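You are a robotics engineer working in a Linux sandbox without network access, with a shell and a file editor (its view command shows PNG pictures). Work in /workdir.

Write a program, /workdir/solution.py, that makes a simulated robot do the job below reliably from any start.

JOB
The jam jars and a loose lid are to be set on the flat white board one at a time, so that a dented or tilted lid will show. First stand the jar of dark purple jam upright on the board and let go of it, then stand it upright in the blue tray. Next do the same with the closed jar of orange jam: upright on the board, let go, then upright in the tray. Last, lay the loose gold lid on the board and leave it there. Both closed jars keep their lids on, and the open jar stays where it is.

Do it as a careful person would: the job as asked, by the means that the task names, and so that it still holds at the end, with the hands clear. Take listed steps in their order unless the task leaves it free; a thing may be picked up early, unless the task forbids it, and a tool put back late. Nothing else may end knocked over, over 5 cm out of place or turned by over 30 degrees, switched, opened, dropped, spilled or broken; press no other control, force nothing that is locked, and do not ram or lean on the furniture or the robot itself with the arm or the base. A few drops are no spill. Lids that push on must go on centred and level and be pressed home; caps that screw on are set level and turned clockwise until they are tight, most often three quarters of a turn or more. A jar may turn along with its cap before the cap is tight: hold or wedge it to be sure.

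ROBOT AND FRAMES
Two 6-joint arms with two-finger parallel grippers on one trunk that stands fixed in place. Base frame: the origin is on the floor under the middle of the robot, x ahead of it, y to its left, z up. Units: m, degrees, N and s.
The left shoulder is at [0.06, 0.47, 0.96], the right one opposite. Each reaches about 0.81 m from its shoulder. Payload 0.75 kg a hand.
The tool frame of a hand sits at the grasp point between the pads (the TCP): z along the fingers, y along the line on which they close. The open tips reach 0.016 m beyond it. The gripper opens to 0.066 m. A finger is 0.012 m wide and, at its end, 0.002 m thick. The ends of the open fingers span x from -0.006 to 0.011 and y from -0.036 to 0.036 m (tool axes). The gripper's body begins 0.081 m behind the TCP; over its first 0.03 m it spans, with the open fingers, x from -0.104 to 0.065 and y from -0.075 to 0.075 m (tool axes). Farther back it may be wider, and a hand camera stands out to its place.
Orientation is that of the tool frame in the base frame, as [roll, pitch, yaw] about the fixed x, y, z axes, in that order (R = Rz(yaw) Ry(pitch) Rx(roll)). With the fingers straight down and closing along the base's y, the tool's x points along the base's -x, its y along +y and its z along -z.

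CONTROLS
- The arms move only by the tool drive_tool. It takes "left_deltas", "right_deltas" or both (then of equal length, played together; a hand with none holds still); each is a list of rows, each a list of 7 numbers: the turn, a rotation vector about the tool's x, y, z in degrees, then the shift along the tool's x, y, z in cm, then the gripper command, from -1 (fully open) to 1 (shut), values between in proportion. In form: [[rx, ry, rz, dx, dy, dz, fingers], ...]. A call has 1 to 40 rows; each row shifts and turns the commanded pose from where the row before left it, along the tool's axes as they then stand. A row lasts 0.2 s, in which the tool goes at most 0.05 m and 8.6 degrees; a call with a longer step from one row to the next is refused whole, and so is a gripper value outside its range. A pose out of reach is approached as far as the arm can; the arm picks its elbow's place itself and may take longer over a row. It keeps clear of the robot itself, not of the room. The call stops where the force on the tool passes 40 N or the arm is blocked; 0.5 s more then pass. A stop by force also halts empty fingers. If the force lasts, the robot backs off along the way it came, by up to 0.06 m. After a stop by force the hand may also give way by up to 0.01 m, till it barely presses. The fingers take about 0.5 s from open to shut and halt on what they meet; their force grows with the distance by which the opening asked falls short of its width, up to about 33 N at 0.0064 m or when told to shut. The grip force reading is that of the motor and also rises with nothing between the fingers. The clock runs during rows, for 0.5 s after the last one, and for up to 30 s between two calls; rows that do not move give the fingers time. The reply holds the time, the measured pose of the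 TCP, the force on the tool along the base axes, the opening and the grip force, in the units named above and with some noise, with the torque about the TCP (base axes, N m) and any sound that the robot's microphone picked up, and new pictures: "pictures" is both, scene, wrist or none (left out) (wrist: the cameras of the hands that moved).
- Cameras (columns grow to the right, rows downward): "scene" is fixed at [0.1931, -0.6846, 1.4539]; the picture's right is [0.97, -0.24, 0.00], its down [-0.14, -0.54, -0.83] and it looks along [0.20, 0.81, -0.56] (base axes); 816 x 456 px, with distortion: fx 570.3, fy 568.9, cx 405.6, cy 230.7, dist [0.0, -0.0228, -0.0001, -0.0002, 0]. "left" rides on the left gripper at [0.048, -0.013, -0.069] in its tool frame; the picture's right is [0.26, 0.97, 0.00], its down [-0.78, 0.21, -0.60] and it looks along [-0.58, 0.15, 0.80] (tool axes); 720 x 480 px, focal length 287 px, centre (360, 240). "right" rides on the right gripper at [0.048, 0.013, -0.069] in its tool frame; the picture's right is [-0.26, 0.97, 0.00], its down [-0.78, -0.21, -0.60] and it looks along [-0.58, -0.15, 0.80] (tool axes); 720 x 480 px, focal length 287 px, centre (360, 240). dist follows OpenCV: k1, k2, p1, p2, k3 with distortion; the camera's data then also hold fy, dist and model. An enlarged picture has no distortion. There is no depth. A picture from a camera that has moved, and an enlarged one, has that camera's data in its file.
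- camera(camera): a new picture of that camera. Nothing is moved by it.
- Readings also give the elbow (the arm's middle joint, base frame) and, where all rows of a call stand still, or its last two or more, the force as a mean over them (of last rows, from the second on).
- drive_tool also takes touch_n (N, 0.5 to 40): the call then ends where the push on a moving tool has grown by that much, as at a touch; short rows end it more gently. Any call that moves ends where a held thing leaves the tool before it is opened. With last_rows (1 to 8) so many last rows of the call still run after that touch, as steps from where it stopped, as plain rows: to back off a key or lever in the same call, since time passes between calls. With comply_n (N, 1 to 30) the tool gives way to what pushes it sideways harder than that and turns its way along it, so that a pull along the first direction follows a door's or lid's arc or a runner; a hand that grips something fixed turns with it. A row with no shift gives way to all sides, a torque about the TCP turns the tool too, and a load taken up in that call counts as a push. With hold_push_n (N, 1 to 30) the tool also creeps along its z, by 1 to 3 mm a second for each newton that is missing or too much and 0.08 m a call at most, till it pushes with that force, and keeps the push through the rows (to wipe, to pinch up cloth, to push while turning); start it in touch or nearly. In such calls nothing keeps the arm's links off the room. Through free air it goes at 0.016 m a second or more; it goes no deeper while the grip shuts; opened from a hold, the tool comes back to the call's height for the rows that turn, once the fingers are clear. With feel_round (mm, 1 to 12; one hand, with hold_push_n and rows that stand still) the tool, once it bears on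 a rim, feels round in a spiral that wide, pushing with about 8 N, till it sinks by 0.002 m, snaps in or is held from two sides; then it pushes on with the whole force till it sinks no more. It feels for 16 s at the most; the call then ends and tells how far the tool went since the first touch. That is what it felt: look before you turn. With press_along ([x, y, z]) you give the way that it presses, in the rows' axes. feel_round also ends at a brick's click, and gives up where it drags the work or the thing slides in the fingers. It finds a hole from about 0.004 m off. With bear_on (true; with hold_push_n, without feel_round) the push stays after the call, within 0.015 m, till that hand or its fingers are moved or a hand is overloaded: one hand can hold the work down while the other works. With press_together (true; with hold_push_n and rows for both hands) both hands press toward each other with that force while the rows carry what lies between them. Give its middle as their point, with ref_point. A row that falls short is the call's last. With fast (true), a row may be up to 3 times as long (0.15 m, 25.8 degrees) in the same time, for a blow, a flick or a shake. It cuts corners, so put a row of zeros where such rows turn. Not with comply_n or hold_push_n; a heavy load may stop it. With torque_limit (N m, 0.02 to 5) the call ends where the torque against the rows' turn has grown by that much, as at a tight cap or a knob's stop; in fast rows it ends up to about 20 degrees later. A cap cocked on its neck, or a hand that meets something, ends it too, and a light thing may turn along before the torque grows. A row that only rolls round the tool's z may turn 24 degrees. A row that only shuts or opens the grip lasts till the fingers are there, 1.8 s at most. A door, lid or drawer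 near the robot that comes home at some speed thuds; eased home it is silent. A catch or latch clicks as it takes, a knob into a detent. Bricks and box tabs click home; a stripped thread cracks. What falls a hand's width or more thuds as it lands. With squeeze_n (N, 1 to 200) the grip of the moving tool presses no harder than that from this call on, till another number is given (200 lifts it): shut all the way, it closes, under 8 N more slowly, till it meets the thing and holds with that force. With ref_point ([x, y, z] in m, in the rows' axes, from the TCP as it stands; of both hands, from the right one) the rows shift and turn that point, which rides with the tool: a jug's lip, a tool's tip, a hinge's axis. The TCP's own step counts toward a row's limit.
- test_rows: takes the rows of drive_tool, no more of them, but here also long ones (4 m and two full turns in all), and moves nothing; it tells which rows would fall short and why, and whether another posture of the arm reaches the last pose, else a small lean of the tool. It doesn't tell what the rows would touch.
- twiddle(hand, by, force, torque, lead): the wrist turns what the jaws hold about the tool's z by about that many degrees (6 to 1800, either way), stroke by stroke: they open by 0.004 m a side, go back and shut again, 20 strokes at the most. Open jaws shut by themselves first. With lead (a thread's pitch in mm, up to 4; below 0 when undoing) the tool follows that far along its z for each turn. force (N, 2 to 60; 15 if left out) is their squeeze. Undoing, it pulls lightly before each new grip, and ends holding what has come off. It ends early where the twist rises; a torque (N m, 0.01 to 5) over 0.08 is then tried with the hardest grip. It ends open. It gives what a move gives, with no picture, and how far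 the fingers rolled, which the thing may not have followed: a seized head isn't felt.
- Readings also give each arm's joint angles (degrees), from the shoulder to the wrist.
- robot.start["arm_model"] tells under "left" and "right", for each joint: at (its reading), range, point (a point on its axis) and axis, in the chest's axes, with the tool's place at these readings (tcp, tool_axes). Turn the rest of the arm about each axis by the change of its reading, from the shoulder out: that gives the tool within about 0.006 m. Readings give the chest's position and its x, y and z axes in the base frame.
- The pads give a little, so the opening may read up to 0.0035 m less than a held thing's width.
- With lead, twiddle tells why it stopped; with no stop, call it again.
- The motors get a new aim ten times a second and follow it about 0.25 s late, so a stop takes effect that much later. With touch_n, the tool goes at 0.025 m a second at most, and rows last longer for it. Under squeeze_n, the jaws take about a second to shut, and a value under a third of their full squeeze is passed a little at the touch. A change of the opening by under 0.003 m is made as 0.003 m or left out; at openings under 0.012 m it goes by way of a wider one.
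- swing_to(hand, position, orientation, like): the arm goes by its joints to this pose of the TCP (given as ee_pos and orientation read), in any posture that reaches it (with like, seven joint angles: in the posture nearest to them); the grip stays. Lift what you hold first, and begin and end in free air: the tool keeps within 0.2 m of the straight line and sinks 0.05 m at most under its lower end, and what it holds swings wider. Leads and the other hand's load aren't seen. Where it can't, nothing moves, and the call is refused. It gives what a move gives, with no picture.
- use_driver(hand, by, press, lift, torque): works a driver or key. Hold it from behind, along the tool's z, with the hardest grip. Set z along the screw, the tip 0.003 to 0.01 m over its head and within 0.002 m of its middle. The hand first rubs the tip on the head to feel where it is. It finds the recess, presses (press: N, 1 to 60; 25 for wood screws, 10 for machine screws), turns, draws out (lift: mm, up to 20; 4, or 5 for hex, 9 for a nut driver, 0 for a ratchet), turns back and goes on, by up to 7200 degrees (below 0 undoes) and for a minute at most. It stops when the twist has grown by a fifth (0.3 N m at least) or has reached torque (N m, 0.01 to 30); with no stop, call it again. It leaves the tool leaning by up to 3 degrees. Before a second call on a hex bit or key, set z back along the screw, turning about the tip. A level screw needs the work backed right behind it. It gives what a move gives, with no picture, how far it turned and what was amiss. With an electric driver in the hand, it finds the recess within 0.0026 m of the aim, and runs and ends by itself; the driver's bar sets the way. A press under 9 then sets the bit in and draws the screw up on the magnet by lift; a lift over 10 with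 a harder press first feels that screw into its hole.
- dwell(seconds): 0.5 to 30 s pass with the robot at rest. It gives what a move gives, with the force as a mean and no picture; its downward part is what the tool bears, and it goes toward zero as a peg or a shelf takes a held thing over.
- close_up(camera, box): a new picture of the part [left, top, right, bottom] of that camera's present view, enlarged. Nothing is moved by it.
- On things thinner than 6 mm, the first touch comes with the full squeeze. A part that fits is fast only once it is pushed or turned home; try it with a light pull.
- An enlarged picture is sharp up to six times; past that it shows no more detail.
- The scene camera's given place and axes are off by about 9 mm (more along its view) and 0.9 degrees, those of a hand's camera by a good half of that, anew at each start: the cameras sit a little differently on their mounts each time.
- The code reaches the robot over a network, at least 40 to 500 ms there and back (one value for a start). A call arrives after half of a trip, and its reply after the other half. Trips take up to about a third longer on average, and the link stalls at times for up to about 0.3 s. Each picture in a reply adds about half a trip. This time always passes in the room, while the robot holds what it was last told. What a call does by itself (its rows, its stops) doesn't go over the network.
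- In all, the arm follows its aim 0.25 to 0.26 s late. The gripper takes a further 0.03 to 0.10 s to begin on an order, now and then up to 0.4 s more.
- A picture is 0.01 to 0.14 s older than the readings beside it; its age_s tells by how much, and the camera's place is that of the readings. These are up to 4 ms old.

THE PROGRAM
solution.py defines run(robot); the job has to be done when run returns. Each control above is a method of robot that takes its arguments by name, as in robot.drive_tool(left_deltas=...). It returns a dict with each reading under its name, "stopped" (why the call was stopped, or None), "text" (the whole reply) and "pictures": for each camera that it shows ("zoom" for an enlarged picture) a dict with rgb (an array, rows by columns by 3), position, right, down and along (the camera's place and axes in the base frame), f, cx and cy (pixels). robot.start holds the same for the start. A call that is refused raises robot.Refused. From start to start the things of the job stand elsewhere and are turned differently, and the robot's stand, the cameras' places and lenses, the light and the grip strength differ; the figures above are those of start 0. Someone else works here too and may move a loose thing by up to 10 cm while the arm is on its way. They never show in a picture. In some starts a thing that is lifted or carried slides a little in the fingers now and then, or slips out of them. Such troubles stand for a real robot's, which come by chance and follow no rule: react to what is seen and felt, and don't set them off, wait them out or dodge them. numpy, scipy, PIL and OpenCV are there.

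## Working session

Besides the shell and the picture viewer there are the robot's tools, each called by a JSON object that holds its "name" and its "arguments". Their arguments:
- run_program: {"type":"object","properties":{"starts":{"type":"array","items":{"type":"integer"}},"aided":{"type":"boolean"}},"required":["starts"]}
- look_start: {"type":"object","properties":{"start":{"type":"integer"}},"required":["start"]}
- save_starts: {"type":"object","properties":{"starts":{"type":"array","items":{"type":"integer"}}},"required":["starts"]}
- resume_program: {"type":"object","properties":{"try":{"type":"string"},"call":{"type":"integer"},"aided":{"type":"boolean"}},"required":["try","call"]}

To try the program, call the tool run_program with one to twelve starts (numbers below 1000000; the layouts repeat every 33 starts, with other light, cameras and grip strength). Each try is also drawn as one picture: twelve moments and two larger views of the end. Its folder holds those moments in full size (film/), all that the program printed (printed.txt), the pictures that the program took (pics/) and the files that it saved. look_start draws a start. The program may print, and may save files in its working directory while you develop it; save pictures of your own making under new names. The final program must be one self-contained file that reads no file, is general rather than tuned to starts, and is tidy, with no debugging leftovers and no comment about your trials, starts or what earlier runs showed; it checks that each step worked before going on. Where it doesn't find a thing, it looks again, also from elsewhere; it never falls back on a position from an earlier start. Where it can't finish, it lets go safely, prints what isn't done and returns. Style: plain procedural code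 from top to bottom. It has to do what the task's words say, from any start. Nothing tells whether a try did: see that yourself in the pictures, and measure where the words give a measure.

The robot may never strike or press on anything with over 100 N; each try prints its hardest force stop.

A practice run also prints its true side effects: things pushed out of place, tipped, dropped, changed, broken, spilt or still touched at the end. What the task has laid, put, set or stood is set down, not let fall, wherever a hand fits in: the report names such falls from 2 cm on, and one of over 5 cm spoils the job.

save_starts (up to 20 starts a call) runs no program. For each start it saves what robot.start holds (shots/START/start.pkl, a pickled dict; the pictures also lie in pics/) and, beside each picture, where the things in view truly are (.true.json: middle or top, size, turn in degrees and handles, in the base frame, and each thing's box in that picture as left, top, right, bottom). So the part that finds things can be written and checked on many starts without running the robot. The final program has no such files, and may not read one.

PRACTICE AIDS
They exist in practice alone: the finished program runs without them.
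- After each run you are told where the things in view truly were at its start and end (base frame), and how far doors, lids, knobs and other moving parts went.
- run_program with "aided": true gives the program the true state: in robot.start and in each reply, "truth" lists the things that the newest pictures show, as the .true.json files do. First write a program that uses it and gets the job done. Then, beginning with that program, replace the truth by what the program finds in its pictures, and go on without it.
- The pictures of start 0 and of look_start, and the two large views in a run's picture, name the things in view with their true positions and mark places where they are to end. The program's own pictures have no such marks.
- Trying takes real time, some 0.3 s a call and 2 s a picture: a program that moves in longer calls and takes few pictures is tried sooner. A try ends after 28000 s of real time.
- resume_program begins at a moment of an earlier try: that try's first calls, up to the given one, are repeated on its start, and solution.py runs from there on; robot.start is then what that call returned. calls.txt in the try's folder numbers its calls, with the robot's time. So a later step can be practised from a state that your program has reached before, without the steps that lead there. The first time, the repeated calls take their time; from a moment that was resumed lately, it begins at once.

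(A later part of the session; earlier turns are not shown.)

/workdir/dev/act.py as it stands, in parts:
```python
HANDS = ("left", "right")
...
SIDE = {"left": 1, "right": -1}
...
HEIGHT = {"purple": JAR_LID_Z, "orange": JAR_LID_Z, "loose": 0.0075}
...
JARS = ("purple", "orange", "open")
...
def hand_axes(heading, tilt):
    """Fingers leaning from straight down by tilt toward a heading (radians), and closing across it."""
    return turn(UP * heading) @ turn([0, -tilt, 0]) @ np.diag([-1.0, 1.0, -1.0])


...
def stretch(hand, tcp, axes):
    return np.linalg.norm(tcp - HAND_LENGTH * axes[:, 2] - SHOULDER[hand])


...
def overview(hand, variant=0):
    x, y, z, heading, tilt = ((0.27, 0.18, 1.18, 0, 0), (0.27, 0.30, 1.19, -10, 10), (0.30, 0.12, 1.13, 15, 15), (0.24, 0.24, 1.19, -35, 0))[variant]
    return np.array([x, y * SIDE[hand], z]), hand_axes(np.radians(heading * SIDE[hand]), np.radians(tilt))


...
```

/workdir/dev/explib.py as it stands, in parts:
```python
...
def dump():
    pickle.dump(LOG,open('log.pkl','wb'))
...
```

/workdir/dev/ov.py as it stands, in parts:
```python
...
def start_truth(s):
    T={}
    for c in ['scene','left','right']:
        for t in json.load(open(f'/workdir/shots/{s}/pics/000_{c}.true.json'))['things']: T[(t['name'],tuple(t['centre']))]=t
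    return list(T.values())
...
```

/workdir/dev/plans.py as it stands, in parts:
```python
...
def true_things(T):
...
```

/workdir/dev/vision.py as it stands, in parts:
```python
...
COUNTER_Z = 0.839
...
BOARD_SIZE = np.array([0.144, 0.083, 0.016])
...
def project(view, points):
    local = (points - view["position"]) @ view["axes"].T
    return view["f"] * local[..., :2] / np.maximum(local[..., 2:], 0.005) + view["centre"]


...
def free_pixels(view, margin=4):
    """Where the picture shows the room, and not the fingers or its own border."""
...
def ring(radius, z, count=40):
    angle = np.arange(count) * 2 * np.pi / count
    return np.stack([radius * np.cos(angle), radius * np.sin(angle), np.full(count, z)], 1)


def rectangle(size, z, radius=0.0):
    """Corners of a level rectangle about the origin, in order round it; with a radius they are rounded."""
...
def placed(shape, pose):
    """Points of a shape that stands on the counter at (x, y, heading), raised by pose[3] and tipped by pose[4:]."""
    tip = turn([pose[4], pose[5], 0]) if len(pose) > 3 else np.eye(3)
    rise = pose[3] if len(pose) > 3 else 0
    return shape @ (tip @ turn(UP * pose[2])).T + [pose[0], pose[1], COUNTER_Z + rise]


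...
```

View /workdir/m.png

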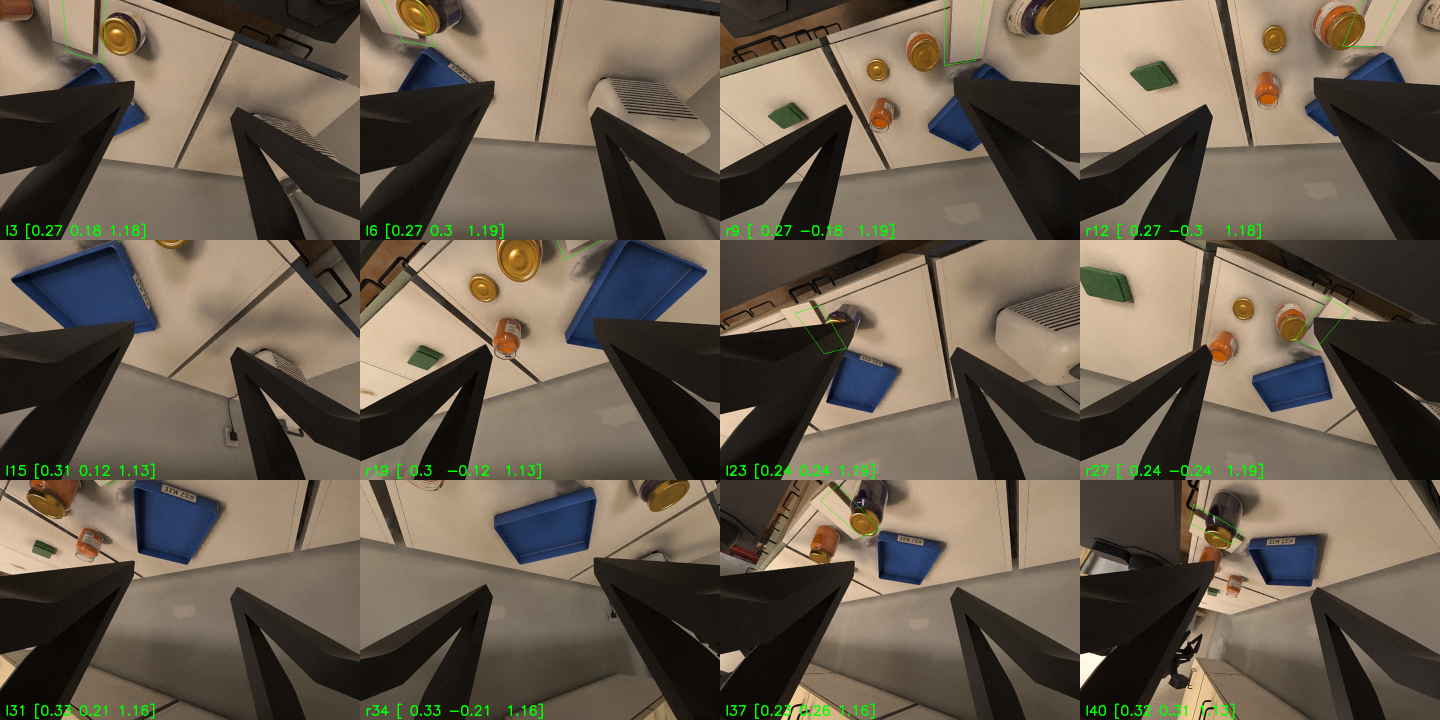

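```bash
cd /workdir; cat > dev/vis.py <<'E'
import sys; sys.path.insert(0,'/workdir/dev')
from plans import *
import itertools
def mkview(h,p,T):
    sg=-SIDE[h]; A=np.array([[-.26*sg,.97,0],[-.78,-.21*sg,-.6],[-.58,-.15*sg,.8]]); u,_,vt=np.linalg.svd(A)
    v=dict(tcp=p,tool=T,position=p+T@[.048,.013*sg,-.069],axes=u@vt@T.T,f=287,centre=np.array([360,240]),gap=.066,colour=np.zeros((480,720,1)))
    return v
FREE={h:cv2.erode(free_pixels(mkview(h,np.zeros(3),np.eye(3))),np.ones((25,25),np.uint8),borderValue=0) for h in HANDS}
def seen(h,v,W,P,skip=None):
    u=project(v,P); ok=(u[:,0]>0)&(u[:,0]<719)&(u[:,1]>0)&(u[:,1]<479); ui=np.clip(u,0,[719,479]).astype(int); ok&=FREE[h][ui[:,1],ui[:,0]]>0
    for j in JARS:
        if j in W and j!=skip:
            for z in (.02,.045,.07,.09,.107):
                t=(COUNTER_Z+z-P[:,2])/(v['position'][2]-P[:,2]); Q=P+t[:,None]*(v['position']-P)
                ok&=~((t>0)&(np.linalg.norm(Q[:,:2]-W[j][:2],axis=1)<(.04 if z<.08 else .034)))
    return ok
def board_ok(h,v,W):
    c=placed(rectangle(BOARD_SIZE,.016),W['board']); P=(c[:,None]+np.linspace(.14,.86,5)[:,None]*(np.roll(c,-1,0)-c)[:,None]).reshape(-1,3)
    ok=seen(h,v,W,P).reshape(4,5).sum(1); return ok.min()>=3 and ok.sum()>=16
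def lid_ok(h,v,W,n): return seen(h,v,W,W[n]+ring(.03,0,8),n).all()
rng=np.random.default_rng(0); LAY=[]
for s in range(20):
    for k in range(5):
        W=true_things(start_truth(s)); d=rng.uniform(-.03,.03,2)*(k>0)
        for n in W: W[n][:2]+=d+rng.uniform(-.008,.008,2)*(k>0)
        W['board'][2]+=rng.uniform(0,3)*(k>1); LAY.append(W)
def cover(h,pose):
    v=mkview(h,*pose); return np.array([[board_ok(h,v,W)]+[lid_ok(h,v,W,n) for n in HEIGHT] for W in LAY])
if __name__=='__main__':
    for k in range(4): print(k,[(h[0],cover(h,overview(h,k)).sum(0).tolist(),round(stretch(h,*overview(h,k)),3)) for h in HANDS])
    base={h:cover(h,overview(h,0))|cover(h,overview(h,1)) for h in HANDS}; have=base['left']|base['right']; print('base',have.sum(0))
    C_={}
    for c in itertools.product((.19,.23,.27),(.04,.1,.16,.22),(1.1,1.15,1.19),(-45,-25,-5,15),(-16,-8,0,8)):
        x,y,z,hd,t=c; P={h:(np.array([x,y*SIDE[h],z]),hand_axes(np.radians(hd*SIDE[h]),np.radians(t))) for h in HANDS}
        if stretch('left',*P['left'])<.567: C_[c]={h:cover(h,P[h]) for h in HANDS}
    pickle.dump(C_,open('/tmp/cov.pkl','wb'))
    sc=lambda c:C_[c]['left'][:,0].sum()+C_[c]['right'][:,0].sum()
    for c in sorted(C_,key=lambda c:-sc(c))[:6]: print(c,C_[c]['left'].sum(0),C_[c]['right'].sum(0),(C_[c]['left']|C_[c]['right']).sum(0))
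    for it in range(3):
        c=max(C_,key=lambda c:(have|C_[c]['left']|C_[c]['right']).sum()+.01*sc(c)); have=have|C_[c]['left']|C_[c]['right']; print('add',c,have.sum(0))
E
time python3 dev/vis.py
```

```text
0 [('l', [50, 80, 27, 25], np.float64(0.552)), ('r', [33, 2, 27, 91], np.float64(0.552))]
1 [('l', [44, 83, 12, 9], np.float64(0.49)), ('r', [12, 0, 40, 83], np.float64(0.49))]
2 [('l', [21, 52, 17, 0], np.float64(0.548)), ('r', [0, 0, 54, 99], np.float64(0.548))]
3 [('l', [35, 40, 6, 0], np.float64(0.52)), ('r', [0, 0, 61, 99], np.float64(0.52))]
base [ 78 100  60 100]
(0.19, 0.1, 1.19, -45, 8) [87 90 88 56] [71 51 52 95] [100  95 100 100]
(0.19, 0.16, 1.15, -45, -16) [87  9 86 50] [70 14 90 28] [98 17 97 59]
(0.19, 0.16, 1.1, -45, -16) [80  6 62 46] [70  5 86 24] [94  8 86 53]
(0.19, 0.04, 1.1, -45, 8) [63 13 87 78] [85 77 17 84] [95 78 94 91]
(0.19, 0.1, 1.15, -45, 8) [77 74 89 59] [67 54 36 83] [99 93 98 99]
(0.19, 0.16, 1.19, -45, -8) [84 14 88 50] [59 48 91 33] [ 98  59 100  66]
add (0.19, 0.1, 1.19, -45, 8) [100 100 100 100]
add (0.19, 0.1, 1.19, -45, 8) [100 100 100 100]
add (0.19, 0.1, 1.19, -45, 8) [100 100 100 100]
real	0m53.158s
user	0m53.207s
sys	0m0.028s
```

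```bash
cd /workdir; python3 - <<'E'
import cv2,glob
ims=[cv2.resize(cv2.imread(f'shots/{s}/pics/000_scene.png'),(612,342)) for s in (2,5,9,14)]
import numpy as np
cv2.imwrite('m.png',np.vstack([np.hstack(ims[:2]),np.hstack(ims[2:])]))
E
cat dev/selfc.py | head -20
```

```text
import sys; sys.path.insert(0,'/workdir/dev')
from plans import *
from scipy.spatial.distance import cdist
def cloud(h,p,ax):
    w=p-.2*ax[:,2]; arm=w-SHOULDER[h]; sl=np.arcsin(arm[2]/np.linalg.norm(arm))-np.arccos(min(np.linalg.norm(arm)/.606,1))
    f=np.cos(sl)*level(np.arctan2(arm[1],arm[0]))+np.sin(sl)*UP
    return np.r_[p+GRIPPER@ax.T, w-np.linspace(0,.3,8)[:,None]*f]
for s in range(20):
    st={'things':true_things(start_truth(s))}; out=[]
    for name,goal in [("purple","board"),("purple","tray"),("orange","board"),("orange","tray"),("loose","board")]:
        pl=plan_transfer(st,name,goal); h,t=pl['hand'],pl['tilt']
        _,end,cost,eh=min([(e,c,*stance(st,h,name,c,t,0.05)) for e,c in goal_centres(st,name,goal)],key=lambda o:o[0]+o[2])
        poses=[(p-hand_axes(hd,t)@grip_point(name,t),hand_axes(hd,t)) for p,hd in route(st,name,pl,st['things'][name],end,eh)]
        for p,ax in (poses[0],poses[-1]): poses.append((np.r_[p[:2]-0.06*np.cross(ax[:,1],UP)[:2],TRAVEL_Z],ax))
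        W=np.concatenate([cloud(h,*p) for p in poses])
        d=[cdist(W,cloud(OTHER[h],*lookout(OTHER[h],st['things'][goal],v))).min() for v in range(5)]+[cdist(W,cloud(OTHER[h],*overview(OTHER[h],1))).min()]
        if min(d)<0.09: out.append(f"{name[0]}{goal[0]} {h[0]} {[int(x*1000) for x in d]}")
        st['things'][name]=end
    print(s,' | '.join(out))
```

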